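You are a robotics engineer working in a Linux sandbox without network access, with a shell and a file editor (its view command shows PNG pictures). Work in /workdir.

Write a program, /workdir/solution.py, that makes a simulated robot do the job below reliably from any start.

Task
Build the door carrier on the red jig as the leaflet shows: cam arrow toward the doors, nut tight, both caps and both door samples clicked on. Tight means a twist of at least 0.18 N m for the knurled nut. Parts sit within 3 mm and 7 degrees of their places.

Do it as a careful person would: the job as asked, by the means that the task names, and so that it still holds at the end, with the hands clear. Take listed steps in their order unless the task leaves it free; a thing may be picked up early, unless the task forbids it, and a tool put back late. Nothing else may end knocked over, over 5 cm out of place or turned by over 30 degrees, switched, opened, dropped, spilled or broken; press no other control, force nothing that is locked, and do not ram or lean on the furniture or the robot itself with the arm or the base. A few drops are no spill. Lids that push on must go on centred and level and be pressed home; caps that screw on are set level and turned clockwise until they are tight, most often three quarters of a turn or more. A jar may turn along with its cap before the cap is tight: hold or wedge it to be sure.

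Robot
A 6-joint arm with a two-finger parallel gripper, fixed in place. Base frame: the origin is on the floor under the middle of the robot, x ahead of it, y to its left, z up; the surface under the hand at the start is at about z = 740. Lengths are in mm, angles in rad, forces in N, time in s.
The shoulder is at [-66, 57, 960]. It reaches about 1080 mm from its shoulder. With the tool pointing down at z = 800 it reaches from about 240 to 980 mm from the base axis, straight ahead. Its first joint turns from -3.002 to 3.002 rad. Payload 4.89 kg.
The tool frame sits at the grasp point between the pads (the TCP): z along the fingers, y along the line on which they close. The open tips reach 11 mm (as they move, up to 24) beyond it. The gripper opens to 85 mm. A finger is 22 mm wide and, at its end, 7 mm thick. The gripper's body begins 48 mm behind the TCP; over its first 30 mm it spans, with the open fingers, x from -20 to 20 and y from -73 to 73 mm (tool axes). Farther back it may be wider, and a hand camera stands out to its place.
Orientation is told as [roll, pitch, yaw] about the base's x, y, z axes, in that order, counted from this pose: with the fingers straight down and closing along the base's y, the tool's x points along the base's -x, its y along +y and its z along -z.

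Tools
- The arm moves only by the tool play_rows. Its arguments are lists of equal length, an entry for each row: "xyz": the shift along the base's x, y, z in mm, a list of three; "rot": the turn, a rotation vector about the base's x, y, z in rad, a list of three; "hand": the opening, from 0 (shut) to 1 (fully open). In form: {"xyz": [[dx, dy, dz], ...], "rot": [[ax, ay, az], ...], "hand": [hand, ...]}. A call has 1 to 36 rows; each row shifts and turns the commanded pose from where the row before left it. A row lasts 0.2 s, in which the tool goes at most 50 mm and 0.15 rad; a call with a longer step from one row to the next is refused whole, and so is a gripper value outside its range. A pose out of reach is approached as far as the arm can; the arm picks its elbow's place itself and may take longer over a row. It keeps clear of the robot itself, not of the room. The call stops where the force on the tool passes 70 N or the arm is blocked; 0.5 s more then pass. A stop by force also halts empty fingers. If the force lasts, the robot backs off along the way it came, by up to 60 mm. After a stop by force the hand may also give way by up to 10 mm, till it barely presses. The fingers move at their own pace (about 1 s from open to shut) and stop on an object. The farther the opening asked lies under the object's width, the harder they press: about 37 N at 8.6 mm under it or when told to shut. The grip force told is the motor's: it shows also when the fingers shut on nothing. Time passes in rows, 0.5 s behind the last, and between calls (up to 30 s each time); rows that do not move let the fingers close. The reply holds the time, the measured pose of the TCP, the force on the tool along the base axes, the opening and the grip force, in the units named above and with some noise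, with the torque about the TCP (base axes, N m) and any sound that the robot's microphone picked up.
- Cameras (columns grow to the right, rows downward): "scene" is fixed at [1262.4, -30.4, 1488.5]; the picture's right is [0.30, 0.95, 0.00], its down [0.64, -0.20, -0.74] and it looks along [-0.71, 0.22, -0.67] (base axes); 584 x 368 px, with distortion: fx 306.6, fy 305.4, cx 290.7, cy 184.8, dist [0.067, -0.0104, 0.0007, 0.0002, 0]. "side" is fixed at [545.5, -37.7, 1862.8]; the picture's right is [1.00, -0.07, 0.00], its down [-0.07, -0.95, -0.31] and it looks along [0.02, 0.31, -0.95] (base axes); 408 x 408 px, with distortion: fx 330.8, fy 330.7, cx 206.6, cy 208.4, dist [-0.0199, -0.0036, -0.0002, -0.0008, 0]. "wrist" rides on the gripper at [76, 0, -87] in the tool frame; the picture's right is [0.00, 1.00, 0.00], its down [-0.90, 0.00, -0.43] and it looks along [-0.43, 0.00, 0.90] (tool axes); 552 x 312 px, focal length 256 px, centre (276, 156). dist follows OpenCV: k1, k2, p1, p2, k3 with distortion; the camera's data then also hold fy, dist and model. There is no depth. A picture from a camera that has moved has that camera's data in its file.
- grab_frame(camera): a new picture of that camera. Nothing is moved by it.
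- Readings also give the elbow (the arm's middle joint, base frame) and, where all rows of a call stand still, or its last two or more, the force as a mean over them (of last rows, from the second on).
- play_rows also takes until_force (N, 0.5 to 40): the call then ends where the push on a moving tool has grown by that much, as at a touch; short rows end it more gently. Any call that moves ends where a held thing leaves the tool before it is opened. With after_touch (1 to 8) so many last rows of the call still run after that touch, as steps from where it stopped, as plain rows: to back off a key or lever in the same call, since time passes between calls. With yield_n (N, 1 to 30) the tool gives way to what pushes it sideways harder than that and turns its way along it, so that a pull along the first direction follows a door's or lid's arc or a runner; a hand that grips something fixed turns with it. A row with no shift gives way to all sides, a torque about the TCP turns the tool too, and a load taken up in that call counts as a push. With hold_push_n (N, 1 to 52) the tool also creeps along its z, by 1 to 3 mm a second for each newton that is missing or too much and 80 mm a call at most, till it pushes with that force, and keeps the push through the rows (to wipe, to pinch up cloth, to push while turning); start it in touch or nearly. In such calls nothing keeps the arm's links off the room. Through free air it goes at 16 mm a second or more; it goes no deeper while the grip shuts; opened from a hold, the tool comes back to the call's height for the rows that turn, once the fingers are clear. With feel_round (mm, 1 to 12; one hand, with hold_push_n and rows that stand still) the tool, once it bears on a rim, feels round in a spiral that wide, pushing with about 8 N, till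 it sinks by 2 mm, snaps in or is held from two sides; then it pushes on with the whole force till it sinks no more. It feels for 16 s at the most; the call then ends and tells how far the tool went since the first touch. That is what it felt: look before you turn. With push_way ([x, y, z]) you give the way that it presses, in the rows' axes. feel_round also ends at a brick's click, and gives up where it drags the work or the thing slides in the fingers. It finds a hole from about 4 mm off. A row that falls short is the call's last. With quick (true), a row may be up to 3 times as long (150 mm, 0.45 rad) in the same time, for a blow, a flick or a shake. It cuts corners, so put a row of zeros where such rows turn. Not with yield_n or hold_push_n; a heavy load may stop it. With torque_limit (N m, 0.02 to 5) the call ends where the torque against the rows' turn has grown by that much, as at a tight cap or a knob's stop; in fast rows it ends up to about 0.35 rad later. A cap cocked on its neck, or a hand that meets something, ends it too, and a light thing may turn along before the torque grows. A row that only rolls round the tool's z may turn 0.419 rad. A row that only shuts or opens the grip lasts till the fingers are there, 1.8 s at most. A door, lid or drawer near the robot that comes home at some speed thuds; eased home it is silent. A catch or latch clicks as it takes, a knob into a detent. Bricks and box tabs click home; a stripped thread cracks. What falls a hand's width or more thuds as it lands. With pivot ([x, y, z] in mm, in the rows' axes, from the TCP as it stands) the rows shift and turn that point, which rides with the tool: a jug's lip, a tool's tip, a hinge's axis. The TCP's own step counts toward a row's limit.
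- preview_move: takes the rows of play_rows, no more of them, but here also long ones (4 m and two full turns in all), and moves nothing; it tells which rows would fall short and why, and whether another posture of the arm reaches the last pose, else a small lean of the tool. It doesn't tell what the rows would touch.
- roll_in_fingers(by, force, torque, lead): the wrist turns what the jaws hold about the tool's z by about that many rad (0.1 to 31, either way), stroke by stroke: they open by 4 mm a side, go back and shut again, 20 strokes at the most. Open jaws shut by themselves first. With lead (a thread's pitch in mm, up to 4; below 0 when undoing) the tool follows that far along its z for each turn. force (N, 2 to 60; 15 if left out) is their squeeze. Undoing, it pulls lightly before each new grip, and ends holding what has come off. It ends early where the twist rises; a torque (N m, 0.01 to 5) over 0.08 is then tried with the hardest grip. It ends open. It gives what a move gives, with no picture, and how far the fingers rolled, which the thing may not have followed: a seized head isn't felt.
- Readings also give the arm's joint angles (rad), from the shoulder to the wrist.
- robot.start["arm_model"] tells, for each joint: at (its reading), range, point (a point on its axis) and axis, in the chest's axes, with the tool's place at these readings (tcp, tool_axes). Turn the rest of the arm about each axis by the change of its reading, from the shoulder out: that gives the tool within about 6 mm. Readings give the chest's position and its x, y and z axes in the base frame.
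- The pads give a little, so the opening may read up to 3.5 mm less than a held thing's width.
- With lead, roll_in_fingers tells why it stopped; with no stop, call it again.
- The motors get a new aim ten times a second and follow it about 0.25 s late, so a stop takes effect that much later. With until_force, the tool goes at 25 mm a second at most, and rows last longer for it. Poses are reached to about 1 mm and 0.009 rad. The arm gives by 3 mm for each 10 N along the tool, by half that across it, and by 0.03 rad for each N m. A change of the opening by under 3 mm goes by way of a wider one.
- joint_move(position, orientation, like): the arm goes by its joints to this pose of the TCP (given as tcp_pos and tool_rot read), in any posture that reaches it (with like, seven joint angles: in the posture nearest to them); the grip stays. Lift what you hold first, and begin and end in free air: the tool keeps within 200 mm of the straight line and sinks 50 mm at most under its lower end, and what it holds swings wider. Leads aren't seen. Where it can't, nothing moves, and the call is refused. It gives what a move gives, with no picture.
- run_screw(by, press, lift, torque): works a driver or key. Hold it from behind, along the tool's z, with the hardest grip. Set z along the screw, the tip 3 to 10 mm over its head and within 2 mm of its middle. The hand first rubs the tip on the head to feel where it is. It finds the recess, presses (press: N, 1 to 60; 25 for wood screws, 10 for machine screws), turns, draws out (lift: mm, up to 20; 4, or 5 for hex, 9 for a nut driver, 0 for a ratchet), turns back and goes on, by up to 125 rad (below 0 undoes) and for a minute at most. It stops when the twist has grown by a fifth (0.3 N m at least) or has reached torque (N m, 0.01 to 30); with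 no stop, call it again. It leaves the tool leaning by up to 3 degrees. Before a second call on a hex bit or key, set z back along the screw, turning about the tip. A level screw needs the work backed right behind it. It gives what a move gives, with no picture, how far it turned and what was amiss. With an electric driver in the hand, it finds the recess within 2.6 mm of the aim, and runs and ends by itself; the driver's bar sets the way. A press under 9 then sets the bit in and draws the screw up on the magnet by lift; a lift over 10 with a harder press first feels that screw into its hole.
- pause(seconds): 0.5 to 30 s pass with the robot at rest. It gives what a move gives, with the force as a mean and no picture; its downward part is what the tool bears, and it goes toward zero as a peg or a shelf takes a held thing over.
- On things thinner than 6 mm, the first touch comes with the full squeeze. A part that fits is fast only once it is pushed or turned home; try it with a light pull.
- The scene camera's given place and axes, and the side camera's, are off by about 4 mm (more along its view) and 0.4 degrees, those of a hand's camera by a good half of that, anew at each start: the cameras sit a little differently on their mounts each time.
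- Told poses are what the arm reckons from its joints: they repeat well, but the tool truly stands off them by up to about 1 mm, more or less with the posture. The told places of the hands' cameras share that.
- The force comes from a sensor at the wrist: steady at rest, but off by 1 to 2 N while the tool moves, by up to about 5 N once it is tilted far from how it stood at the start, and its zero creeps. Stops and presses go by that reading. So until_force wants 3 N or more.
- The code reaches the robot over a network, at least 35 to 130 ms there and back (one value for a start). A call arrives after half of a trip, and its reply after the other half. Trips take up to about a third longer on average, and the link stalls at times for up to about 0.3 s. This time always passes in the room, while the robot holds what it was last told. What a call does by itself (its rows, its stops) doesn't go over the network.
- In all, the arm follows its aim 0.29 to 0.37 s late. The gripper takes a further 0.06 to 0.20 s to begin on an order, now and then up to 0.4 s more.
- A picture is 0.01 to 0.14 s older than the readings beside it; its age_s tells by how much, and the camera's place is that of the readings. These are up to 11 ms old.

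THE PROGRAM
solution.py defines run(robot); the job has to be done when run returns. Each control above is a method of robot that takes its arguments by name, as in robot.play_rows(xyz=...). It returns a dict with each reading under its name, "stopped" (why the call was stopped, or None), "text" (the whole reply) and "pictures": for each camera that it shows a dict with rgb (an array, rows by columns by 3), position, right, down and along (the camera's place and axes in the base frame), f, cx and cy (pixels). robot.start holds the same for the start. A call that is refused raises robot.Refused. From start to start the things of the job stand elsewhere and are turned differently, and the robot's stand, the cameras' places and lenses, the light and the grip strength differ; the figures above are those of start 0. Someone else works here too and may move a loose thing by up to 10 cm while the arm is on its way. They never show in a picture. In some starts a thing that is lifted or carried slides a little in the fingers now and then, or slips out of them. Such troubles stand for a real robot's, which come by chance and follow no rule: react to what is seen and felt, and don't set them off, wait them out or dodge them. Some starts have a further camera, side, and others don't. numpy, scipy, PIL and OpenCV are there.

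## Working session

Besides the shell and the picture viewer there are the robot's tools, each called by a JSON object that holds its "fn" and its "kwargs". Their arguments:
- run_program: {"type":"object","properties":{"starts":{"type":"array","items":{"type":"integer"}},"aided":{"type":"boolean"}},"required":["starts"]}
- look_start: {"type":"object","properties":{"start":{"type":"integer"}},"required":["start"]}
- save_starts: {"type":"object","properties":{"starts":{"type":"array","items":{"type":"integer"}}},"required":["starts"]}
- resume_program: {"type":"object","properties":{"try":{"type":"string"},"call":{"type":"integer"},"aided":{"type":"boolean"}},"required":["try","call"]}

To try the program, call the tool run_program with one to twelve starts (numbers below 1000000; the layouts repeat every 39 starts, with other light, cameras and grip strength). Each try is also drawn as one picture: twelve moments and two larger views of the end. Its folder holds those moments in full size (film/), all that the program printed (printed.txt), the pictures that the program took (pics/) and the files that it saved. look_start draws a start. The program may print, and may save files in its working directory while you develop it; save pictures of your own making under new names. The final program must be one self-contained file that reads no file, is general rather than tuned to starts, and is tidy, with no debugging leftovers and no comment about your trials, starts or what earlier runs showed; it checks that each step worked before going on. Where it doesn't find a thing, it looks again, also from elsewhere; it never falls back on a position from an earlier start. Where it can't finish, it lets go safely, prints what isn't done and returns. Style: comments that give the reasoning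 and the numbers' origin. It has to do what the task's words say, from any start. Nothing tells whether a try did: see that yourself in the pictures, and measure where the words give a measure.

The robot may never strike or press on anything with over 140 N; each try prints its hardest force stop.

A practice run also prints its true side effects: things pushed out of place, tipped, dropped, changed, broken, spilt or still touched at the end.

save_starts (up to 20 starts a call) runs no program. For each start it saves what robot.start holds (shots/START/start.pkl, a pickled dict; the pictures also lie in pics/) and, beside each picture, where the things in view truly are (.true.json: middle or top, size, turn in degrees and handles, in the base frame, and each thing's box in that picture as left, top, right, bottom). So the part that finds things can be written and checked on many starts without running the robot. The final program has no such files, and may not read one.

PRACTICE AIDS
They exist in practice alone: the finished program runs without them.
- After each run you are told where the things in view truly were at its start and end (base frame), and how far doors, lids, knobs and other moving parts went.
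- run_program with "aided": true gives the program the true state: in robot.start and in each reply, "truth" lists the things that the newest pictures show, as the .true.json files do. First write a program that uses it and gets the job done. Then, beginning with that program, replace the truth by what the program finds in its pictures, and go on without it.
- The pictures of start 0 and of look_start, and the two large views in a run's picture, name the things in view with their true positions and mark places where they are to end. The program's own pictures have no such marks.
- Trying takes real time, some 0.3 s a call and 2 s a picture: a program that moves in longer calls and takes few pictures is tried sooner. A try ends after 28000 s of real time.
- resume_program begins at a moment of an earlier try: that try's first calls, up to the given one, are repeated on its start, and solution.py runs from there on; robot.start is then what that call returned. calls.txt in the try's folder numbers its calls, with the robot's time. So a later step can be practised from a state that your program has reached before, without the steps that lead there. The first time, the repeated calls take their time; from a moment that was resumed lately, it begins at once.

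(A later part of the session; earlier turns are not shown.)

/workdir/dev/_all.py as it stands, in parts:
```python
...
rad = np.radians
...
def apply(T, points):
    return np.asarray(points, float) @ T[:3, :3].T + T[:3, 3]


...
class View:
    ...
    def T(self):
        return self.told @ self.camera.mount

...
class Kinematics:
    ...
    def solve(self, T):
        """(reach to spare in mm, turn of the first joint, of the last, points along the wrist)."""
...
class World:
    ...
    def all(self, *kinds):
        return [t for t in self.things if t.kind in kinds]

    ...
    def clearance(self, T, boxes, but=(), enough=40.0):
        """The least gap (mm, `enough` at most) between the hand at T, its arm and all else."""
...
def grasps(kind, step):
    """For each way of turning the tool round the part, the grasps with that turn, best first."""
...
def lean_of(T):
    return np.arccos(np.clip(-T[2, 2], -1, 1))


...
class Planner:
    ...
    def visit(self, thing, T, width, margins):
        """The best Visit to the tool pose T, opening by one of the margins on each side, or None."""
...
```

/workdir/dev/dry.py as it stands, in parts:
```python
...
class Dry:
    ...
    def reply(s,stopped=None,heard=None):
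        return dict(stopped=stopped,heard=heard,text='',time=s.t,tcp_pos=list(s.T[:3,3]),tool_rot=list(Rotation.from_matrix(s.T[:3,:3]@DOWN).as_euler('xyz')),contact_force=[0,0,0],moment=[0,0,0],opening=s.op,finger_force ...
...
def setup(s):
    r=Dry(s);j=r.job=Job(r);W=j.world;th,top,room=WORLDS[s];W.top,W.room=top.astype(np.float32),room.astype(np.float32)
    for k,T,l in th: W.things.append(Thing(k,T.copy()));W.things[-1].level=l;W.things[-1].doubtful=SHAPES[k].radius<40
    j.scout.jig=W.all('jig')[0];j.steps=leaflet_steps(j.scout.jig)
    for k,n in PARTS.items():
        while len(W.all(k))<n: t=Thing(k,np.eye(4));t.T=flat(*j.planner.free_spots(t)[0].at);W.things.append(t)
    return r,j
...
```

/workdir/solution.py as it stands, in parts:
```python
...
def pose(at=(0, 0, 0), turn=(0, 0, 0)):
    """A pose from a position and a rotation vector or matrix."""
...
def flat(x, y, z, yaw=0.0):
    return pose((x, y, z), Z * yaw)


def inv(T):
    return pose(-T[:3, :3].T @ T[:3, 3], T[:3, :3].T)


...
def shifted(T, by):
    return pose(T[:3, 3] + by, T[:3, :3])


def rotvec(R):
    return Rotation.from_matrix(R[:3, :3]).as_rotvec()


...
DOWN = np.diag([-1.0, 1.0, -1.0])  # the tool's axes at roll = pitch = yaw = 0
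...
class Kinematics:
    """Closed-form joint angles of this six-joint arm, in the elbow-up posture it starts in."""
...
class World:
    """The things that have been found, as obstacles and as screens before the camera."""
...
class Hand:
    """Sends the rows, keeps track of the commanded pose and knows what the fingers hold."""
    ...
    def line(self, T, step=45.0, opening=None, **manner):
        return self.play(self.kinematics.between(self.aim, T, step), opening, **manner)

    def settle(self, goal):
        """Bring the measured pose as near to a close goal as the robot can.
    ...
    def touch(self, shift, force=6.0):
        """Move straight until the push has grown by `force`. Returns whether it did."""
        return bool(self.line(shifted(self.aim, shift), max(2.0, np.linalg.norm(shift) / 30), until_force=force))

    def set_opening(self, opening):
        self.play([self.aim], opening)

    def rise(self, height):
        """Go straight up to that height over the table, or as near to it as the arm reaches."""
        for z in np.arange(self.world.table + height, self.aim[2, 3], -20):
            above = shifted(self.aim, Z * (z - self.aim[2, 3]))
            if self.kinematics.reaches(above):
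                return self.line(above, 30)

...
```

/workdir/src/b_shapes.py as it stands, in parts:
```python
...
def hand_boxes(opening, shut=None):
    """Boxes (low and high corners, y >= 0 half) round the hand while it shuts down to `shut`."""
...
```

```bash
cd /workdir; cat src/e_find.py src/f_scout.py
```

```text
# ======================================================================================
# Finding things: colour tells where to try, outlines which way round, edges the exact pose
# ======================================================================================

SLAB = 12.0  # the boards and the jig's base are no higher; what lies on them is sought along with the table


def correlate(plan, stencil):
    return cv2.matchTemplate(plan, stencil, cv2.TM_CCORR)


class Evidence:
    """Where some views show one colour, and where edges, drawn on level grids as if seen from above."""

    def __init__(self, world, views, colour, but=()):
        self.world, self.views, self.colour, self.but = world, views, colour, but
        self.open_pixels = functools.lru_cache(None)(self.open_pixels)

    def open_pixels(self, view, height):
        """Where a new thing that lies so high over the table could show, hidden by nothing known."""
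        world, level = self.world, self.world.table + height
        covered = np.zeros(view.rgb.shape[:2], np.uint8)
        for shape, T in view.screens + world.screens(*self.but):
            whole = height == SLAB and shape.radius < 150  # a known part must not be taken for a new one
            solids = [s for s in shape.solids if whole or apply(T, s)[..., 2].max() > level + 3]
            covered |= view.mask(solids + [JIG_LABEL] * (shape is SHAPES["jig"] and height == SLAB), T)
        known = (cv2.dilate(covered, disc(2)) == 0) & (view.rgb.max(2) > 0)
        if self.colour in ("grey", "dark", "wood"):  # beyond the table's edge, the room has these colours
            rows, columns = np.indices(known.shape)
            known &= world.top[world.cells(view.on_level(np.dstack([columns, rows]), level - SLAB))] > 8
        return known

    def plans(self, centre, cells, cell, height=0.0):
        """Grid points (rows along y), and five grids for each view and a thing that lies so high:
        it could show, the colour shows, the colour shows where nothing known stands, the two of the edges."""
        points, plans = level_grid(centre, np.arange(-cells, cells + 1) * cell), []
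        for view in self.views:
            known, bare = (self.open_pixels(view, h) for h in (max(SLAB, 4 * round(height / 4)), SLAB))
            tone, pixels = view.tones[self.colour], view.project(points).astype(np.float32)
            plans.append([cv2.remap(m.astype(np.float32), pixels, None, cv2.INTER_LINEAR)
                          for m in (known, tone * known, tone * bare, *view.grain * known)])
        return points, np.array(plans)

    def blobs(self, centre, reach, radius, count):
        """The likeliest middles, best first, of patches of about that radius on the table."""
        cell = np.clip(radius / 5, 3, 8)
        points, plans = self.plans(centre, int(reach / cell), cell)
        known, coloured = plans[:, :2].sum(0)
        plan = coloured / (known + 0.3) * (self.world.top[self.world.cells(points)] > -10)
        patch = (cv2.GaussianBlur(plan, (0, 0), 0.6 * radius / cell)
                 - 0.8 * cv2.GaussianBlur(plan, (0, 0), 1.5 * radius / cell))
        peaks = (patch >= ndimage.maximum_filter(patch, int(1.4 * radius / cell) | 1)) & (patch > 0.04)
        return points[peaks][np.argsort(-patch[peaks])[:count]]

    @staticmethod
    def colour_stencils(kind, T, eye, centre, cells, cell):
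        """A thing's coloured outline on a grid as seen from the eye, and a rim round it, each summing to 1."""
        def outline(solids):
            rays = [apply(T, s.reshape(-1, 3)) - eye for s in solids]
            on_grid = [eye + r * (centre[2] - eye[2]) / np.minimum(r[:, 2:], -1) for r in rays]
            return painted((2 * cells + 1,) * 2, [(p - centre)[:, :2] / cell + cells for p in on_grid])
        solids = SHAPES[kind].solids
        inner = outline(solids) > outline(solids[1:2] if kind in ("jig", "damper") else [])  # plate and rod are grey
        rim = cv2.dilate(inner.astype(np.uint8), disc(4)) > inner
        return [(m / max(m.sum(), 1)).astype(np.float32) for m in (inner, rim)]

    @staticmethod
    def edge_stencils(shape, T, view, centre, cells, cell):
        """A shape's visible edges on a grid, as the view's grain would show them."""
        pixels, normals = view.trace(shape, T, shape.visible(T, view.eye))
        offsets = (view.on_level(pixels, centre[2]) - centre)[:, :2]
        x, y = np.clip(np.rint(offsets / cell) + cells, 0, 2 * cells).astype(int).T
        stencils = np.zeros((2 * cells + 1,) * 2, np.complex64)
        np.add.at(stencils, (y, x), (normals @ (1, 1j)) ** 2 / max(len(x), 1))
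        return stencils.real.copy(), stencils.imag.copy()

    def match(self, kind, T):
        """Near 1 where the views show just this outline in this colour, 0 where they show none of it."""
        return self.search(kind, [T], 0)[0][0]

    def search(self, kind, poses, reach):
        """(match, pose), best first, for some poses, each shifted level by up to `reach` to suit best.

        For small parts the edges count too: a round outline does not tell their turn, nor colour
        their place on a thing of the same colour.
        """
        shape = SHAPES[kind]
        centre = np.mean([apply(T, shape.middle) for T in poses], axis=0)
        pixel = min(np.linalg.norm(v.eye - centre) / v.f for v in self.views)
        cell = np.clip(max(shape.radius / 22, 1.2 * pixel), 0.8, 6)
        own, free, fine = int(1.5 * shape.radius / cell) + 5, int(reach / cell), reach and shape.radius < 40
        plans = self.plans(centre, own + free, cell, shape.lowest(poses[0]) - self.world.table)[1]
        shown = [(view, plan) for view, plan in zip(self.views, plans) if plan[0].mean() > 0.1]
        found = []
        for T in poses if shown else ():
            votes, lines, voters = 0, 0, 0.3
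            for view, (known, coloured, astray, *grain) in shown:
                inner, rim = self.colour_stencils(kind, T, view.eye, centre, own, cell)
                votes += correlate(coloured, inner) - 0.7 * correlate(astray, rim)
                voters += correlate(known, inner)
                if fine:
                    lines += sum(map(correlate, grain, self.edge_stencils(shape, T, view, centre, own, cell)))
            weight = np.maximum(0.25 + 1.5 * lines / voters, 0) if fine else 1
            _, best, _, (x, y) = cv2.minMaxLoc(votes / voters * weight)
            found.append((best, shifted(T, np.array([x - free, y - free, 0]) * cell)))
        return sorted(found, key=lambda f: -f[0]) or [(0.0, poses[0])]


def alike(kind, A, B, mm, angle):
    shape = SHAPES[kind]
    along = abs(A[:3, 2] @ B[:3, 2]) if kind in TWO_FACED else A[:3, 2] @ B[:3, 2]
    turned = np.arccos(np.clip(along, -1, 1)) if kind in ROUND else np.linalg.norm(rotvec(A @ inv(B)))
    return np.linalg.norm(apply(A, shape.centre) - apply(B, shape.centre)) < mm and turned < angle


def poses_at(kind, x, y, level, coarse=False):
    """The thing in each of its rests and at all yaws. From afar, a small part's rests all look alike."""
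    shape = SHAPES[kind]
    step = 6 if shape.radius > 150 else 10 if shape.radius > 60 else 15
    return [shape.lying(flat(0, 0, 0, yaw) @ rest, x, y, level)
            for rest in rests(kind)[:1 if coarse and shape.radius < 40 else None]
            for yaw in rad(np.arange(0, 1 if kind in ROUND and abs(rest[2, 2]) > 0.9 else 360, step * (1 + coarse)))]


def distinct(kind, found, count, mm=10, angle=rad(35)):
    kept = []
    for match, T in sorted(found, key=lambda f: -f[0]):
        if len(kept) < count and not any(alike(kind, T, other, mm, angle) for _, other in kept):
            kept.append((match, T))
    return kept


def find_table(world, overviews, start):
    """Set the table's outline and the cameras' casts. Returns views of the fixed cameras' first
    pictures, or None if the overviews show no table.

    In the hand camera's overviews the table is the bluest eighth. The fixed cameras learn its
    colour there and add what lies beyond the overviews, leaving out the robot's blue joints.
    """
    def table_in(views):
        points, plans = Evidence(world, views, "table").plans(np.r_[world.kinematics.foot[:2], world.table], 150, 10)
        return points, plans[:, 1].max(0) > 0.6

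    def largest(patches):
        """Things may cut the table in pieces, so patches of 2 square dm count as joined across 200 mm."""
        labels, _ = ndimage.label(ndimage.binary_opening(patches))
        patches = (labels > 0) & (np.bincount(labels.ravel())[labels] >= 200)
        labels, _ = ndimage.label(ndimage.binary_dilation(patches, disc(10)))
        return patches & (labels == 1 + np.bincount(labels[patches], minlength=2)[1:].argmax())

    seen = np.concatenate([chroma(v.rgb)[::3, ::3].reshape(-1, 2) for v in overviews])
    overviews[0].camera.learn_cast(seen[np.argsort(seen[:, 0] - seen[:, 1])[:len(seen) // 8]])
    points, table = table_in(overviews)
    near_part, fixed = points[largest(table)], []
    if len(near_part) < 2000:  # under 0.2 square metres
        return None
    joint = Shape([], bulk=[rod(125, 0, 0, -100, 100)])
    for view in [View(picture) for name, picture in start["pictures"].items() if name != "wrist"]:
        view.screens = [(joint, pose(np.add(start["chest position"], at))) for at in start["arm_model"]["point"]]
        x, y = view.project(near_part[view.sees(near_part)]).astype(int).T
        if len(x) > 300:
            view.camera.learn_cast(chroma(view.rgb)[y, x])
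            fixed.append(view)
            beyond = ~np.any([v.sees(points.reshape(-1, 3)) for v in overviews], axis=0).reshape(table.shape)
            table |= table_in([view])[1] & ndimage.binary_dilation(beyond, iterations=2)
    world.set_outline(points[largest(table)])
    return fixed


def find_large(world, views, kind, centre, reach, but=()):
    """The best fit near a centre of the jig, a board or the leaflet, which stand level on the table."""
    shape, best = SHAPES[kind], Fit(None, 0.0, 0)
    evidence = Evidence(world, views, COLOUR_OF[kind], but)
    for x, y, _ in evidence.blobs(np.r_[centre[:2], world.table + shape.middle[2] * (kind != "jig")], reach, 130, 3):
        if any(COLOUR_OF[t.kind] == COLOUR_OF[kind] and level_distance(t.middle, (x, y)) < 200
               for t in world.things if t not in but):
            continue
        for match, T in distinct(kind, evidence.search(kind, poses_at(kind, x, y, world.table), 110), 3, 30, rad(15)):
            result = fit(shape, T, views, [8, 8, 0, 0, 0, 0.05], world.screens(*but))
            if match > 0.15 and result.score * result.count > best.score * best.count:
                best = result
        if best.score > 0.5:
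            break
    return best.T if best.score > 0.33 else None


def board_load(side):
    """The kinds that a board has seats for, with their poses on it."""
    return [("arm", flat(-79 * side, 54.7, 44, rad(-90))), ("door", flat(60.8 * side, 94.8, 12, rad(90 * side))),
            (f"{SIDES[side]} holder", flat(67.5 * side + 1.5, -125, 12, rad(90)))]


def identify_board(world, views, T):
    """A board's slab looks the same either way round; what stands in its seats tells them apart."""
    evidence = Evidence(world, views, "grey")

    def match(option):
        side, turned = option
        return sum(evidence.search(kind, [turned @ seat], 6)[0][0] for kind, seat in board_load(side))
    return max(itertools.product(SIDES, (T, T @ flat(0, 0, 0, np.pi))), key=match)


def ledges(world, but):
    """(level, outline) of the faces of upright things on which a part can lie."""
    return [(round(thing.T[2, 3] + z, 1), apply(thing.T, ring(outline[:, 0], z))[:, :2].astype(np.float32))
            for thing in world.things if thing not in but and tilt_of(thing.T) < 0.03
            for z, outline in thing.shape.ledges]


def support_levels(world, ledges, x, y, radius):
    """Heights of the table and of the ledges within `radius` of a place."""
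    inside = [(level, cv2.pointPolygonTest(outline, (float(x), float(y)), True)) for level, outline in ledges]
    covered = any(depth > radius and level <= world.table + SLAB for level, depth in inside)
    return sorted({level for level, depth in inside if depth > -radius} | (set() if covered else {world.table}))


def candidates(evidence, ledges, kind, x, y, reach, coarse=False, levels=None):
    """(match, pose) of a part in each way of lying near a place, on a face that is there to bear it."""
    world, shape, found = evidence.world, SHAPES[kind], []
    for level in levels or support_levels(world, ledges, x, y, shape.radius / 2 + reach):
        found += [(match, T) for match, T in evidence.search(kind, poses_at(kind, x, y, level, coarse), reach)
                  if level in support_levels(world, ledges, *apply(T, shape.middle)[:2], shape.radius / 2)]
    return found


def tipped(world, ledges, kind, T):
    """Poses like T, but leaning on something, toward all sides."""
    shape = SHAPES[kind]
    (x, y, _), lowest = apply(T, shape.centre), shape.lowest(T)
    level = min([z for z in support_levels(world, ledges, x, y, shape.radius) if z > lowest - 15] + [lowest])
    angles = (19, 38, 57) if shape.radius < 25 else (13, 26) if shape.radius < 60 else (10,)
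    return [shape.lying(pose(turn=np.r_[axis, 0]) @ T, x, y, level)
            for angle in angles for axis in circle(rad(angle), n=8 if angle < 20 else 12)]


def propped(world, thing, T):
    """Whether a part at T would have another thing to lean on."""
    points = apply(T, thing.shape.skin)
    points = points[points[:, 2] > points[:, 2].min() + 4]
    return any(t.shape.depth_inside(apply(inv(t.T), points)).max() > -3 for t in world.things if t is not thing)


def locate(world, views, thing, reach):
    """The best fit of a loose part near where it is thought to be, in whatever way it lies.

    Its .match tells how well its colour suits, its .lead by what factor it beats other ways of lying.
    """
    kind, shape, others, faces = thing.kind, thing.shape, world.screens(thing), ledges(world, [thing])
    evidence = Evidence(world, views, COLOUR_OF[kind], [thing])
    fits, size = [], max(1, shape.radius / 45)

    def attempt(T, level):
        sigma = [2 * size, 2 * size, 0, 0, 0, 0.1] if level else [1.5 * size, 1.5 * size, 2 * size, 0.12, 0.12, 0.12]
        result = fit(shape, T, views, sigma, others, pivot=shape.centre)
        result.level, result.match = level, evidence.match(kind, result.T)
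        result.borne = level or propped(world, thing, result.T)
        # Edges that show speak for a pose, missing ones against it. A free fit always finds a few more.
        trust = 1 if level else 0.85 if result.borne else 0.6
        result.rating = max(result.count * (result.score - 0.3), 1) * result.match * trust
        if kind == "damper":  # only its low rod tells which side is up
            rod_points = apply(result.T, np.linspace((28, 0, 4.8), (37, 0, 4.8), 8))
            result.rating *= 1 + np.mean([v.tone_at("grey", rod_points) for v in views])
        fits.append(result)
        fits.sort(key=lambda f: -f.rating)

    found = candidates(evidence, faces, kind, *apply(thing.T, shape.centre)[:2], reach * size)
    lying = [f for rest in rests(kind)
             for f in distinct(kind, [f for f in found if f[1][2, :3] @ rest[2, :3] > 0.99], 3, 6)]
    lying.sort(key=lambda f: -f[0])
    leaning = [f for _, T in lying[:3] + [f for f in lying[3:] if tilt_of(f[1]) < 0.1][:2]
               for f in evidence.search(kind, tipped(world, faces, kind, T), 8 * size)]
    least = 0.65 * max([match for match, _ in lying + leaning] + [0.15])
    for match, T in lying:
        if match > least:
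            attempt(T, True)
    for seat_kind, T in world.seats:
        if seat_kind == kind and alike(kind, T, thing.T, 2 * reach * size, 2 * np.pi):
            attempt(T, True)
    leaning = [T for match, T in distinct(kind, leaning, 6, 4, rad(22)) if match > least]
    for T in [thing.T] + [f.T for f in fits[:2]] + leaning:
        attempt(T, False)
    for result in fits[:2]:
        attempt(result.T, result.level)
    best = next((f for f in fits if f.level and alike(kind, f.T, fits[0].T, 2.5, rad(7))), fits[0])
    best.lead = fits[0].rating / max([f.rating for f in fits if not alike(kind, f.T, best.T, 6, rad(25))] + [1e-3])
    if kind in TWO_FACED and best.T[2, 2] < 0:
        best.T = best.T @ pose(2 * shape.centre, X * np.pi)
    return best


def spot(world, views, kind, centre, fallen):
    """Rough poses, likeliest first, of loose parts of a kind that the world does not know yet.

    One that has fallen may also lie high up on the things near the centre.
    """
    shape, evidence = SHAPES[kind], Evidence(world, views, COLOUR_OF[kind])
    size, faces = np.sort(np.ptp(shape.corners, axis=0)), ledges(world, ())
    slab, found = world.table + SLAB, []
    for x, y, _ in evidence.blobs(np.r_[centre[:2], slab], 900, np.sqrt(size[1] * size[2]) / 2, 6):
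        if level_distance(world.kinematics.foot, (x, y)) < FARTHEST:
            found += candidates(evidence, [f for f in faces if f[0] <= slab], kind, x, y, 8 + size[2] / 4, coarse=True)
    for level, outline in faces if fallen else ():
        middle, radius = cv2.minEnclosingCircle(outline)
        if level > slab and level_distance(middle, centre) < 300:
            found += candidates(evidence, faces, kind, *middle, radius, True, [level])
    found = [(match, fit(shape, T, views, [2, 2, 0, 0, 0, 0.15], world.screens()))
             for match, T in distinct(kind, found, 6, 0.8 * size[1:].mean(), 2 * np.pi) if match > 0.12]
    # High up, the things' own edges and colours make for likenesses, so more edges must suit there.
    return [seen.T for match, seen in sorted(found, key=lambda f: -f[0] - 0.5 * f[1].score)
            if (match + 0.5 * seen.score > 0.33 if shape.lowest(seen.T) < slab + 1 else seen.score > 0.55)]


def refit(world, thing, views, sigma, **how):
    """Fit a known thing anew near its pose. A round one keeps its spin, which no picture shows."""
    result = fit(thing.shape, thing.T, views, sigma, world.screens(thing), **how)
    if thing.kind in ROUND:
        result.T[:3, :3] = (pose(turn=turn_between(thing.T[:3, 2], result.T[:3, 2])) @ thing.T)[:3, :3]
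    return result


class Scout:
    """Moves the hand camera about to find the things, and again when one is not where it was."""

    def __init__(self, hand):
        self.hand, self.world = hand, hand.world
        self.jig = None
        self.views = []  # wide views that still hold true
        self.refuted = []  # (kind, place) of likenesses that a close look did not bear out

    def survey(self):
        """Find the table, the jig, the leaflet and the boards, and the parts in the boards' seats."""
        world, start = self.world, self.hand.robot.start
        red = Evidence(world, [View(p) for p in start["pictures"].values()], "red").blobs(Z * world.table, 1100, 130, 1)
        for centre in [*red, *[apply(flat(0, 0, world.table, rad(a)), 650 * X) for a in (0, 70, -70, 130, -130)]]:
            self.views = self.overviews(centre)
            fixed = find_table(world, self.views, start)
            T = None if fixed is None else find_large(world, self.views, "jig", centre, 700)
            if T is not None:
                break
        else:
            raise Trouble("the jig is nowhere to be seen")
        self.jig = Thing("jig", T)
        world.things.append(self.jig)
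        leaflet = Thing("leaflet", self.find_large("leaflet", self.jig.middle, 600, also=fixed))
        world.things.append(leaflet)
        self.calibrate()
        for _ in BOARDS:
            side, T = identify_board(world, self.views, self.find_large("right board", self.jig.middle, 600))
            world.things.append(Thing(f"{SIDES[side]} board", T))
            world.things += [Thing(kind, T @ seat) for kind, seat in board_load(side)]
        for board in world.all(*BOARDS):
            heading = np.arctan2(*(self.jig.middle - board.middle)[1::-1])
            views = self.views[:3] + self.look(board.middle, 340, rad(20), heading, board)
            world.move(board, refit(world, board, views, [2, 2, 0, 0, 0, 0.01]).T)
            for part in world.riders(board):
                seen = refit(world, part, views, [2, 2, 0, 0, 0, 0.03])
                part.T, part.doubtful = seen.T, seen.score < 0.3
        leaflet.T = refit(world, leaflet, self.views, [6, 6, 0, 0, 0, 0.02]).T

    def overviews(self, centre):
        """Three pictures from 390 mm up, above the leaflet's top, that take in 1.2 m of table."""
        foot, views = self.world.kinematics.foot, []
        out, bearing = level_distance(centre, foot), np.arctan2(*(centre - foot)[1::-1])
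        for side in (-1, 0, 1)[::1 if np.cross(centre - foot, self.hand.T[:3, 3] - foot)[2] < 0 else -1]:
            turned = flat(*foot[:2], self.world.table + 390, bearing + side * np.arctan(350 / out))
            self.hand.go(turned @ pose(X * np.clip(np.hypot(out, 300 * side) - 170, 380, 800), DOWN), FULL_OPENING)
            views.append(self.hand.picture())
        return views

    def look(self, *how):
        """Add a wide view. Returns it in a list, which is empty if there was no pose to take it from."""
        taken = [view for view in [self.hand.look_at(*how)] if view]
        self.views += taken
        return taken

    def calibrate(self):
        """Correct the hand camera's mount on the jig, seen from four sides."""
        jig, camera = self.jig, self.hand.camera
        for _ in range(3):
            bearing, views = np.arctan2(jig.T[1, 3], jig.T[0, 3]), []
            for heading, distance in ((-135, 230), (-45, 170), (45, 230), (135, 170)):
                views += self.look(apply(jig.T, (0, -20, 100)), distance, rad(25), bearing + rad(heading), jig)
                if views and refit(self.world, jig, views[-1:], [4, 4, 3, 0, 0, 0.01]).score < 0.42:
                    break
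            else:
                T = calibrate(jig.shape, jig.T, views)
                if min(fit(jig.shape, T, [v], [1, 1, 1, 0, 0, 0]).score for v in views) > 0.45:
                    jig.T = T
                    return
            camera.mount = np.eye(4)
            self.views = self.overviews(jig.middle)
            self.refind(jig)
        raise Trouble("the jig does not look as it should")

    def scan(self, centre, distance, count):
        """Yield the views at hand, then one new view after another of what is least seen near the centre."""
        world = self.world
        points = level_grid(np.r_[centre[:2], world.table + 18], np.arange(-800, 801, 25.0))
        useful = (world.top[world.cells(points)] > 0) & (level_distance(points, world.kinematics.foot) < FARTHEST)
        unseen = useful * (np.exp(-level_distance(points, centre) / 150) + 0.01)
        views = list(self.views)
        for _ in range(count):
            if views:
                yield views
            for view in views:
                near = useful & (np.linalg.norm(points - view.eye, axis=2) < 1.5 * distance)
                unseen[near] *= 1 - 0.3 * view.sees(points[near]) - 0.6 * view.sees(points[near], world.screens())
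            target = points[np.unravel_index(ndimage.gaussian_filter(unseen, 2.5).argmax(), unseen.shape)]
            near = np.linalg.norm(points - target, axis=2) < 0.4 * distance

            def gain(way):
                eye = apply(self.hand.stance(target, way[1], way[0], distance), HAND_CAMERA[:3, 3])
                hidden_there = np.any([shape.hides(T, eye, points[near]) for shape, T in world.screens()], axis=0)
                return (unseen[near] @ ~hidden_there) * (1 - 0.1 * way[0])
            tilt, heading = max(itertools.product(rad([12, 38, 50]), rad(np.arange(0, 360, 45))), key=gain)
            views = self.look(target, distance, tilt, heading)
            unseen[near] *= 0.7
        if views:
            yield views

    def find_large(self, kind, centre, reach, but=(), also=()):
        for _ in self.scan(centre, 480, 5):
            T = find_large(self.world, [*self.views, *also], kind, centre, reach, but)
            if T is not None:
                return T
        raise Trouble(f"the {kind} is nowhere to be seen")

    def refind(self, thing):
        """Measure the jig or a board anew, which may have been moved. Returns whether it was."""
        world, before = self.world, thing.T
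        self.look(thing.middle, 350, rad(12), None, thing)
        T = self.find_large(thing.kind, thing.middle, 250, [thing, *world.riders(thing), self.hand.held])
        if thing.kind in BOARDS and T[:3, 0] @ before[:3, 0] < 0:
            T = T @ flat(0, 0, 0, np.pi)
        options = []
        for T in (before, T):
            world.move(thing, T)
            options.append(refit(world, thing, self.views, [2, 2, 0, 0, 0, 0.015]))
        world.move(thing, max(options, key=lambda f: f.score).T)
        return np.abs(apply(thing.T, thing.shape.corners) - apply(before, thing.shape.corners)).max() > 4

    def refresh(self, place):
        """Forget the old views, and measure the jig and the boards near a place anew."""
        self.views, self.refuted = [], []
        near = [t for t in self.world.all("jig", *BOARDS) if level_distance(t.middle, place) < t.shape.radius + 80]
        return any([self.refind(thing) for thing in sorted(near, key=lambda t: np.linalg.norm(t.middle - place))])

    def inspect(self, thing):
        """Measure a loose part from close by, from more sides while in doubt.

        Returns the margin by which the pictures bear it out; below zero they do not.
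        """
        views, found, size = [], None, max(1, thing.shape.radius / 65)
        for distance, tilt in ((170, 25), (150, 38), (150, 50), (170, 50)):
            # The later views face what tells the ways of lying apart: a round part's end, another's flank.
            telling = thing.T[:3, 2] if thing.kind in ROUND else np.cross(Z, thing.T[:3, 0])
            heading = np.arctan2(telling[1], telling[0]) + np.pi * len(views) if len(views) > 1 else None
            view = self.hand.look_at(thing.middle, distance * size, rad(tilt), heading, thing, views)
            if view is None:
                break
            views.append(view)
            found = locate(self.world, views, thing, 14 if found else 26)
            if found.match < 0.17 and found.score < 0.65:  # a glint takes the colour away, but not the edges
                return -1.0
            thing.T, thing.level = found.T, found.level
            if len(views) > 1 and (found.lead > 1.4 or found.score < 0.35):
                break
        if not found:
            return -1.0
        # Shadows and print can pass for a part in one picture, but not from two sides. On the jig
        # the colour proves little, as the parts there share it.
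        high = thing.shape.lowest(thing.T) > self.world.table + 50
        least = 0.6 if len(views) < 2 or not found.borne else 0.55 if high else 0.35
        margin = found.score - max(least, min(1.02 - found.match, 0.72))
        thing.doubtful = margin < 0
        return margin

    def find_part(self, kind, centre, fallen):
        """Find one more loose part of a kind, searching outward from a centre.

        If the whole table shows nothing better, one that only just fell short will do: it is
        looked at once more before it is gripped.
        """
        margins = {}
        for count, views in enumerate(self.scan(centre, 300, 18)):
            for T in spot(self.world, views, kind, centre, fallen):
                thing = Thing(kind, T)
                looks = sum(k == kind and np.linalg.norm(place - thing.middle) < 20 for k, place in self.refuted)
                if looks > count // 6:
                    continue  # as the search drags on, a place gets a second and a third look
                self.refuted.append((kind, thing.middle))
                self.world.things.append(thing)
                thing.doubtful, thing.stray = True, fallen
                margins[thing] = self.inspect(thing)
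                if not thing.doubtful:
                    return
                self.world.things.remove(thing)
        if max(margins.values(), default=-1) < -0.1:
            raise Trouble(f"a {kind} is nowhere to be seen")
        self.world.things.append(max(margins, key=margins.get))

    def find_parts(self, centre, fallen=False):
        """Measure the doubtful parts again and find those that are missing."""
        for thing in self.world.loose():
            if thing.doubtful and self.inspect(thing) < 0:
                self.world.things.remove(thing)
        for kind, count in PARTS.items():
            for _ in range(count - len(self.world.all(kind))):
                self.find_part(kind, centre, fallen)
```

```bash
cd /workdir/dev; export OMP_NUM_THREADS=1 OPENBLAS_NUM_THREADS=1; sed -n 1,194p ../src/b_shapes.py | grep -n -i -A12 "def hand_boxes\|def tip_reach\|\"cam\"" | head -90; cat > e_.py <<'E'
from dry import *
r,j=setup(16);W=j.world;P=j.planner;K=W.kinematics
print(K.upper,K.fore,K.offset,K.link,K.hand)
cam=W.all('cam')[0];step=[s for s in j.steps if s.kind=='cam'][0]
for k in('door','arm'): W.things.remove(min(W.all(k),key=lambda t:np.linalg.norm(t.middle-cam.middle)))
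rows=[]
for group in grasps('cam',7.5):
    A=cam.T@group[0].G
    if lean_of(A)>rad(68): continue
    best=None
    for g in group:
        A=cam.T@g.G
        if apply(cam.T,g.fingers)[:,2].min()>741 and g.clear:
            sp=K.solve(A)[0]
            if best is None or sp>best[0]: best=(sp,g,A)
    if best and best[0]>-8:
        sp,g,A=best;rows.append((round(sp,1),round(np.degrees(lean_of(A))),g.width,round(np.degrees(np.arctan2(g.G[1,1],g.G[0,1]))),round(W.clearance(A,hand_boxes(g.width+5,g.width),[cam],20),1),round(K.solve(A)[3][:,2].min()-802,1),P.visit(cam,A,g.width,(6.5,3.5,2.5)) is not None))
for r in sorted(rows,reverse=True): print(*r)
E
time python e_.py
```

```text
117:    "cam": cam_shape(),
118-    "nut": washer_shape(16.5, 14.7, 5.4),
119-    "bush": washer_shape(12.8, 7.7, 4.5),
120-    "cap": Shape([prism(circle(9.9, n=32), 0, 12.8),
121-                  np.array([ring(circle(9.9, n=32), 12.8), ring(circle(9.1, n=32), 13.8)])],
122-                 [(ring(circle(4.3), 0), -Z)]),
123-}
124:PARTS = {"arm": 2, "door": 2, "left holder": 1, "right holder": 1, "cam": 1, "nut": 1, "damper": 2, "bush": 2, "cap": 2}
125-BOARDS = ("left board", "right board")
126-SIDES = {1: "right", -1: "left"}
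127-ROUND = ("nut", "bush", "cap")  # any turn about their own z is as good as another
128-TWO_FACED = ("nut", "bush")  # and these are the same upside down
129-COLOUR_OF = {**dict.fromkeys(SHAPES, "grey"), "jig": "red", "left board": "wood", "right board": "wood",
130:             "leaflet": "white", "damper": "blue", "bush": "brass", "cam": "dark", "cap": "dark"}
131-
132-
133-@functools.lru_cache(None)
134-def rests(kind):
135-    """The turns (upright first) in which a part lies still: tipping it by 13 degrees lifts it."""
136-    shape, ups = SHAPES[kind], [Z]
137-    if shape.radius > 150:
138-        return [np.eye(4)]
139-    for up in -ConvexHull(shape.corners).equations[:, :3]:
140-        tipped = apply(pose(turn=turn_between(Z, up)), unit(ring(circle(np.tan(rad(13))), 1)))
141-        heights = ((shape.centre - shape.corners) @ np.r_[[up], tipped].T).max(0)
142-        like = [np.cos(np.arccos(u[2]) - np.arccos(np.clip(up[2], -1, 1))) if kind in ROUND else u @ up for u in ups]
--
154:def tip_reach(opening):
155-    """How far the tips stand beyond the TCP: they ride on links of 57 mm (11 open, 24 shut)."""
156-    return np.sqrt(57.05 ** 2 - (opening / 2 - 5.2) ** 2) - 32.6
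157-
158-
159-@functools.lru_cache(None)
160-def finger_shape(opening):
161-    """What the fingers hide in the hand camera's picture, with a millimetre to spare."""
162-    h, tip = opening / 2, tip_reach(opening)
163-    one = [box(-12, 12, h - 1, h + 8, tip - 38, tip + 1), box(-10, 10, h + 7, h + 15, tip - 38, tip - 4),
164-           box(-16, 16, h - 1, h + 20, tip - 58, tip - 36), box(-15, 15, h + 15, h + 36, tip - 56, tip - 37),
165-           np.array([ring(rect(-15, 15, h + 15, h + 36), tip - 45), ring(rect(-15, 15, 45, 75), -70)])]
166-    return Shape([], bulk=one + [s * (1, -1, 1) for s in one])
--
169:def hand_boxes(opening, shut=None):
170-    """Boxes (low and high corners, y >= 0 half) round the hand while it shuts down to `shut`."""
171-    shut = opening if shut is None else shut
172-    h, inner, high, low = opening / 2, shut / 2, tip_reach(opening), tip_reach(shut)
173-    return np.array([
174-        [(-11, inner, high - 8), (11, h + 7.5, low)],  # tips
175-        [(-11, inner, high - 38), (11, h + 14, low - 6)],  # fingers
176-        [(-16, inner, high - 58), (16, h + 32, low - 36)],  # knuckles
177-        [(-19, -9, -50), (19, min(h + 44, 74), low - 52)],  # links
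178-        [(-30, -9, -90), (30, 46, -50)], [(-19, -9, -90), (19, 74, -48)],  # body
179-        [(-43, -9, -290), (43, 45, -85)],  # flange and wrist
180-        [(40, -9, -130), (108, 20, -72)], [(-60, -9, -128), (-30, 25, -76)],  # camera, cable box
181-    ], float)
424.98326828815993 391.99075863921763 134.05439 99.97485999999998 242.0501
21.6 53 69.2 0 -36.0 34.6 False
21.6 53 69.2 -180 -36.0 34.6 False
20.3 60 69.2 0 -48.5 1.6 False
20.3 60 69.2 -180 -48.5 1.6 False
14.9 45 69.2 0 -9.5 68.8 False
14.9 45 69.2 -180 -9.5 68.8 False
13.3 67 69.2 0 -58.4 -36.0 False
13.3 67 69.2 -180 -49.0 -36.0 False
9.8 52 56.0 126 -12.3 31.1 False
9.8 52 56.0 -54 -19.9 31.1 False
7.7 60 56.0 126 -41.0 -1.4 False
7.7 60 56.0 -54 -41.0 -1.4 False
4.7 45 56.0 126 1.6 65.2 True
4.7 45 56.0 -54 -14.4 65.2 False
2.1 38 69.2 0 1.3 100.1 True
2.1 38 69.2 -180 2.2 100.1 True
0.8 67 56.0 126 -38.4 -38.0 False
0.8 67 56.0 -54 -50.1 -38.0 False
-6.4 37 56.0 126 2.2 97.1 False
-6.4 37 56.0 -54 -10.8 97.1 False
real	0m2.465s
user	0m2.397s
sys	0m0.068s
```

```bash
cd /workdir; cat src/[0a-h]*.py > solution.py; cat >> solution.py <<'E'

def run(robot):
    W = World(Kinematics(robot.start)); H = Hand(robot, W); K = W.kinematics
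    def at(spare, z, lean=38, bearing=22):
        lo, hi = 600, 1300
        for _ in range(30):
            r = (lo + hi) / 2
            T = flat(*K.foot[:2], z, rad(bearing)) @ pose(X * r) @ pose(turn=-Y * rad(lean)) @ pose(turn=DOWN)
            lo, hi = (r, hi) if K.solve(T)[0] > spare else (lo, r)
        return T
    H.rise(390)
    H.line(at(60, 1080)); H.line(at(30, 990))
    for spare in (4, 0, -2, -3, -4, -5, -6, -8):
        T = at(spare, 990)
        H.line(shifted(T, -45 * T[:3, 2])); H.settle(shifted(T, -45 * T[:3, 2]))
        t0 = H.reply['time']
        r = H.touch((T - H.T)[:3, 3], 7)
        print(spare, r, 'err', (T[:3, :3].T @ (H.T - T)[:3, 3]).round(1), np.degrees(rotvec(H.T @ inv(T))).round(2), 'got', round(K.solve(H.T)[0], 1), H.force, round(H.reply['time'] - t0, 1), H.reply['stopped'])
        H.set_opening(60); 
        r = H.touch(25 * Z, 14)
        print('    up', r, (H.T - T)[:3, 3].round(1), round(K.solve(shifted(T, 25 * Z))[0], 1), H.reply['stopped'])
        H.set_opening(80)
E
sed -n 95,116p src/b_shapes.py
```

```text
    return Shape([prism(circle(r, n=32), 0, height)],
                 [on_top(circle(hole), height), (ring(circle(hole), 0), -Z)])


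LEAFLET_SLOPE = pose((0, 0, 5), X * rad(60.2))  # an A3 sheet that leans back by 30 degrees
SHAPES = {
    "jig": jig_shape(),
    "left board": board_shape(-1),
    "right board": board_shape(1),
    "leaflet": Shape([apply(LEAFLET_SLOPE, box(-210, 210, 0, 297, -2, 0))],
                     bulk=[np.array([[(x, 2, 0), (x, 205, 0), (x, 125, 215)] for x in (-214, 214)], float)], step=8),
    "arm": Shape([box(-20.5, 48.2, -18, 18, 0, 12.5),
                  swept([(48.2, 0), (110.4, -22), (110.4, -9.5), (48.2, 12.5)], -18, 18),
                  box(110.4, 203.4, -18, 18, -22, -9.5), box(200.3, 203.4, -18, 18, -9.5, 11.8),
                  *pin(182, 0, -9.5, 36.4)],
                 [on_top(circle(4.4), 12.5), on_top(circle(4.4, 30), 12.5),  # the holes, then the two bends
                  on_top([(48.2, -13), (48.2, 13)], 12.5), on_top([(110.4, -13), (110.4, 13)], -9.5)], step=3),
    "left holder": holder_shape(-1),
    "right holder": holder_shape(1),
    "door": door_shape(),
    "damper": Shape([box(-25, 25, -6.9, 6.9, 0, 17.8),
                     np.array([np.c_[np.full(16, x), circle(1.9, 0, 4.8, 16)] for x in (25, 38)])], step=2),
```

{"fn": "run_program", "kwargs": {"starts": [16], "aided": true}}

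```text
start 16: the program ran to its end; ended at 119 s after 61 calls; force stops 0; side effects: none; picture: runs/026_start16/film.png
truly, at the start (base frame, mm): carrier jig middle [838.0, 4.0, 809.0], turned 93.0 degrees; carrier arm middle [719.0, 240.0, 791.0], turned 178.0 degrees; damper middle [592.0, 113.0, 749.0], turned -19.0 degrees; pivot bush middle [801.0, 508.0, 744.0], turned -104.0 degrees; left door holder middle [657.0, 397.0, 765.0], turned 88.0 degrees; carrier arm middle [746.0, -230.0, 791.0], turned 179.0 degrees; damper middle [623.0, -163.0, 749.0], turned 49.0 degrees; pivot bush middle [792.0, -478.0, 744.0], turned 132.0 degrees; right door holder middle [676.0, -383.0, 765.0], turned 89.0 degrees; cam middle [1021.0, 396.0, 746.0], turned -131.0 degrees; pivot cap middle [718.0, 471.0, 747.0], turned 0.0 degrees; door sample middle [855.0, 368.0, 802.0], turned 178.0 degrees; pivot cap middle [649.0, -316.0, 759.0], turned 106.0 degrees; door sample middle [876.0, -364.0, 802.0], turned -1.0 degrees; knurled nut middle [776.0, -284.0, 759.0], turned -157.0 degrees; parts board middle [758.0, 319.0, 762.0], turned -92.0 degrees
truly, at the end (base frame, mm): carrier jig middle [838.0, 4.0, 809.0], turned 93.0 degrees; carrier arm middle [719.0, 240.0, 791.0], turned 178.0 degrees; damper middle [592.0, 113.0, 749.0], turned -19.0 degrees; pivot bush middle [801.0, 508.0, 744.0], turned -104.0 degrees; left door holder middle [657.0, 397.0, 765.0], turned 88.0 degrees; carrier arm middle [746.0, -230.0, 791.0], turned 179.0 degrees; damper middle [623.0, -163.0, 749.0], turned 49.0 degrees; pivot bush middle [792.0, -478.0, 744.0], turned 132.0 degrees; right door holder middle [676.0, -383.0, 765.0], turned 89.0 degrees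; cam middle [1021.0, 396.0, 746.0], turned -131.0 degrees; pivot cap middle [718.0, 471.0, 747.0], turned 0.0 degrees; door sample middle [855.0, 368.0, 802.0], turned 178.0 degrees; pivot cap middle [649.0, -316.0, 759.0], turned 106.0 degrees; door sample middle [876.0, -364.0, 802.0], turned -1.0 degrees; knurled nut middle [776.0, -284.0, 759.0], turned -157.0 degrees; parts board middle [758.0, 319.0, 762.0], turned -92.0 degrees
4 False err [-0.1  0.9 -0.8] [0.08 0.05 0.07] got 4.2 [-1.   1.1 -0.2] 5.3 None
    up False [-0.8  0.9 25.1] -1.3 None
0 False err [ 0.3 -0.1  0.5] [0.08 0.05 0.07] got 0.1 [-1.1  1.6 -0.3] 5.3 None
    up False [ 0.1 -0.2 24.2] -5.3 None
-2 False err [-0.9  0.6 -0.7] [0.08 0.05 0.07] got -2.5 [-0.9  1.2 -0.3] 5.3 None
    up False [-1.4  0.3 25.4] -7.3 None
-3 False err [ 0.4 -0.4 -2. ] [ 0.08 -0.08  0.04] got -1.4 [-1.   0.8 -0.2] 5.3 None
    up False [-1.6 -2.2 25.7] -8.3 None
-4 False err [ 0.2 -0.2 -1.8] [ 0.12 -0.06  0.07] got -2.7 [-1.1  1.2 -0.1] 5.3 None
    up False [-2.3 -2.3 24.7] -9.3 None
-5 False err [ 0.2 -1.  -1.4] [ 0.12 -0.06  0.07] got -3.8 [-1.2  1.5 -0.2] 5.3 None
    up False [-2.7 -1.9 21.4] -10.3 None
-6 False err [ 0.4 -0.6 -0.8] [ 0.12 -0.18  0.04] got -4.6 [-1.1  0.9  0. ] 5.4 None
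    up False [-2.3 -1.8 19.8] -11.2 None
-8 False err [ 1.5 -0.1 -2. ] [-0.09 -0.02  0.05] got -5.8 [-1.   0.9 -0.2] 5.4 None
    up False [-2.3 -1.1  2.7] -13.2 None
```

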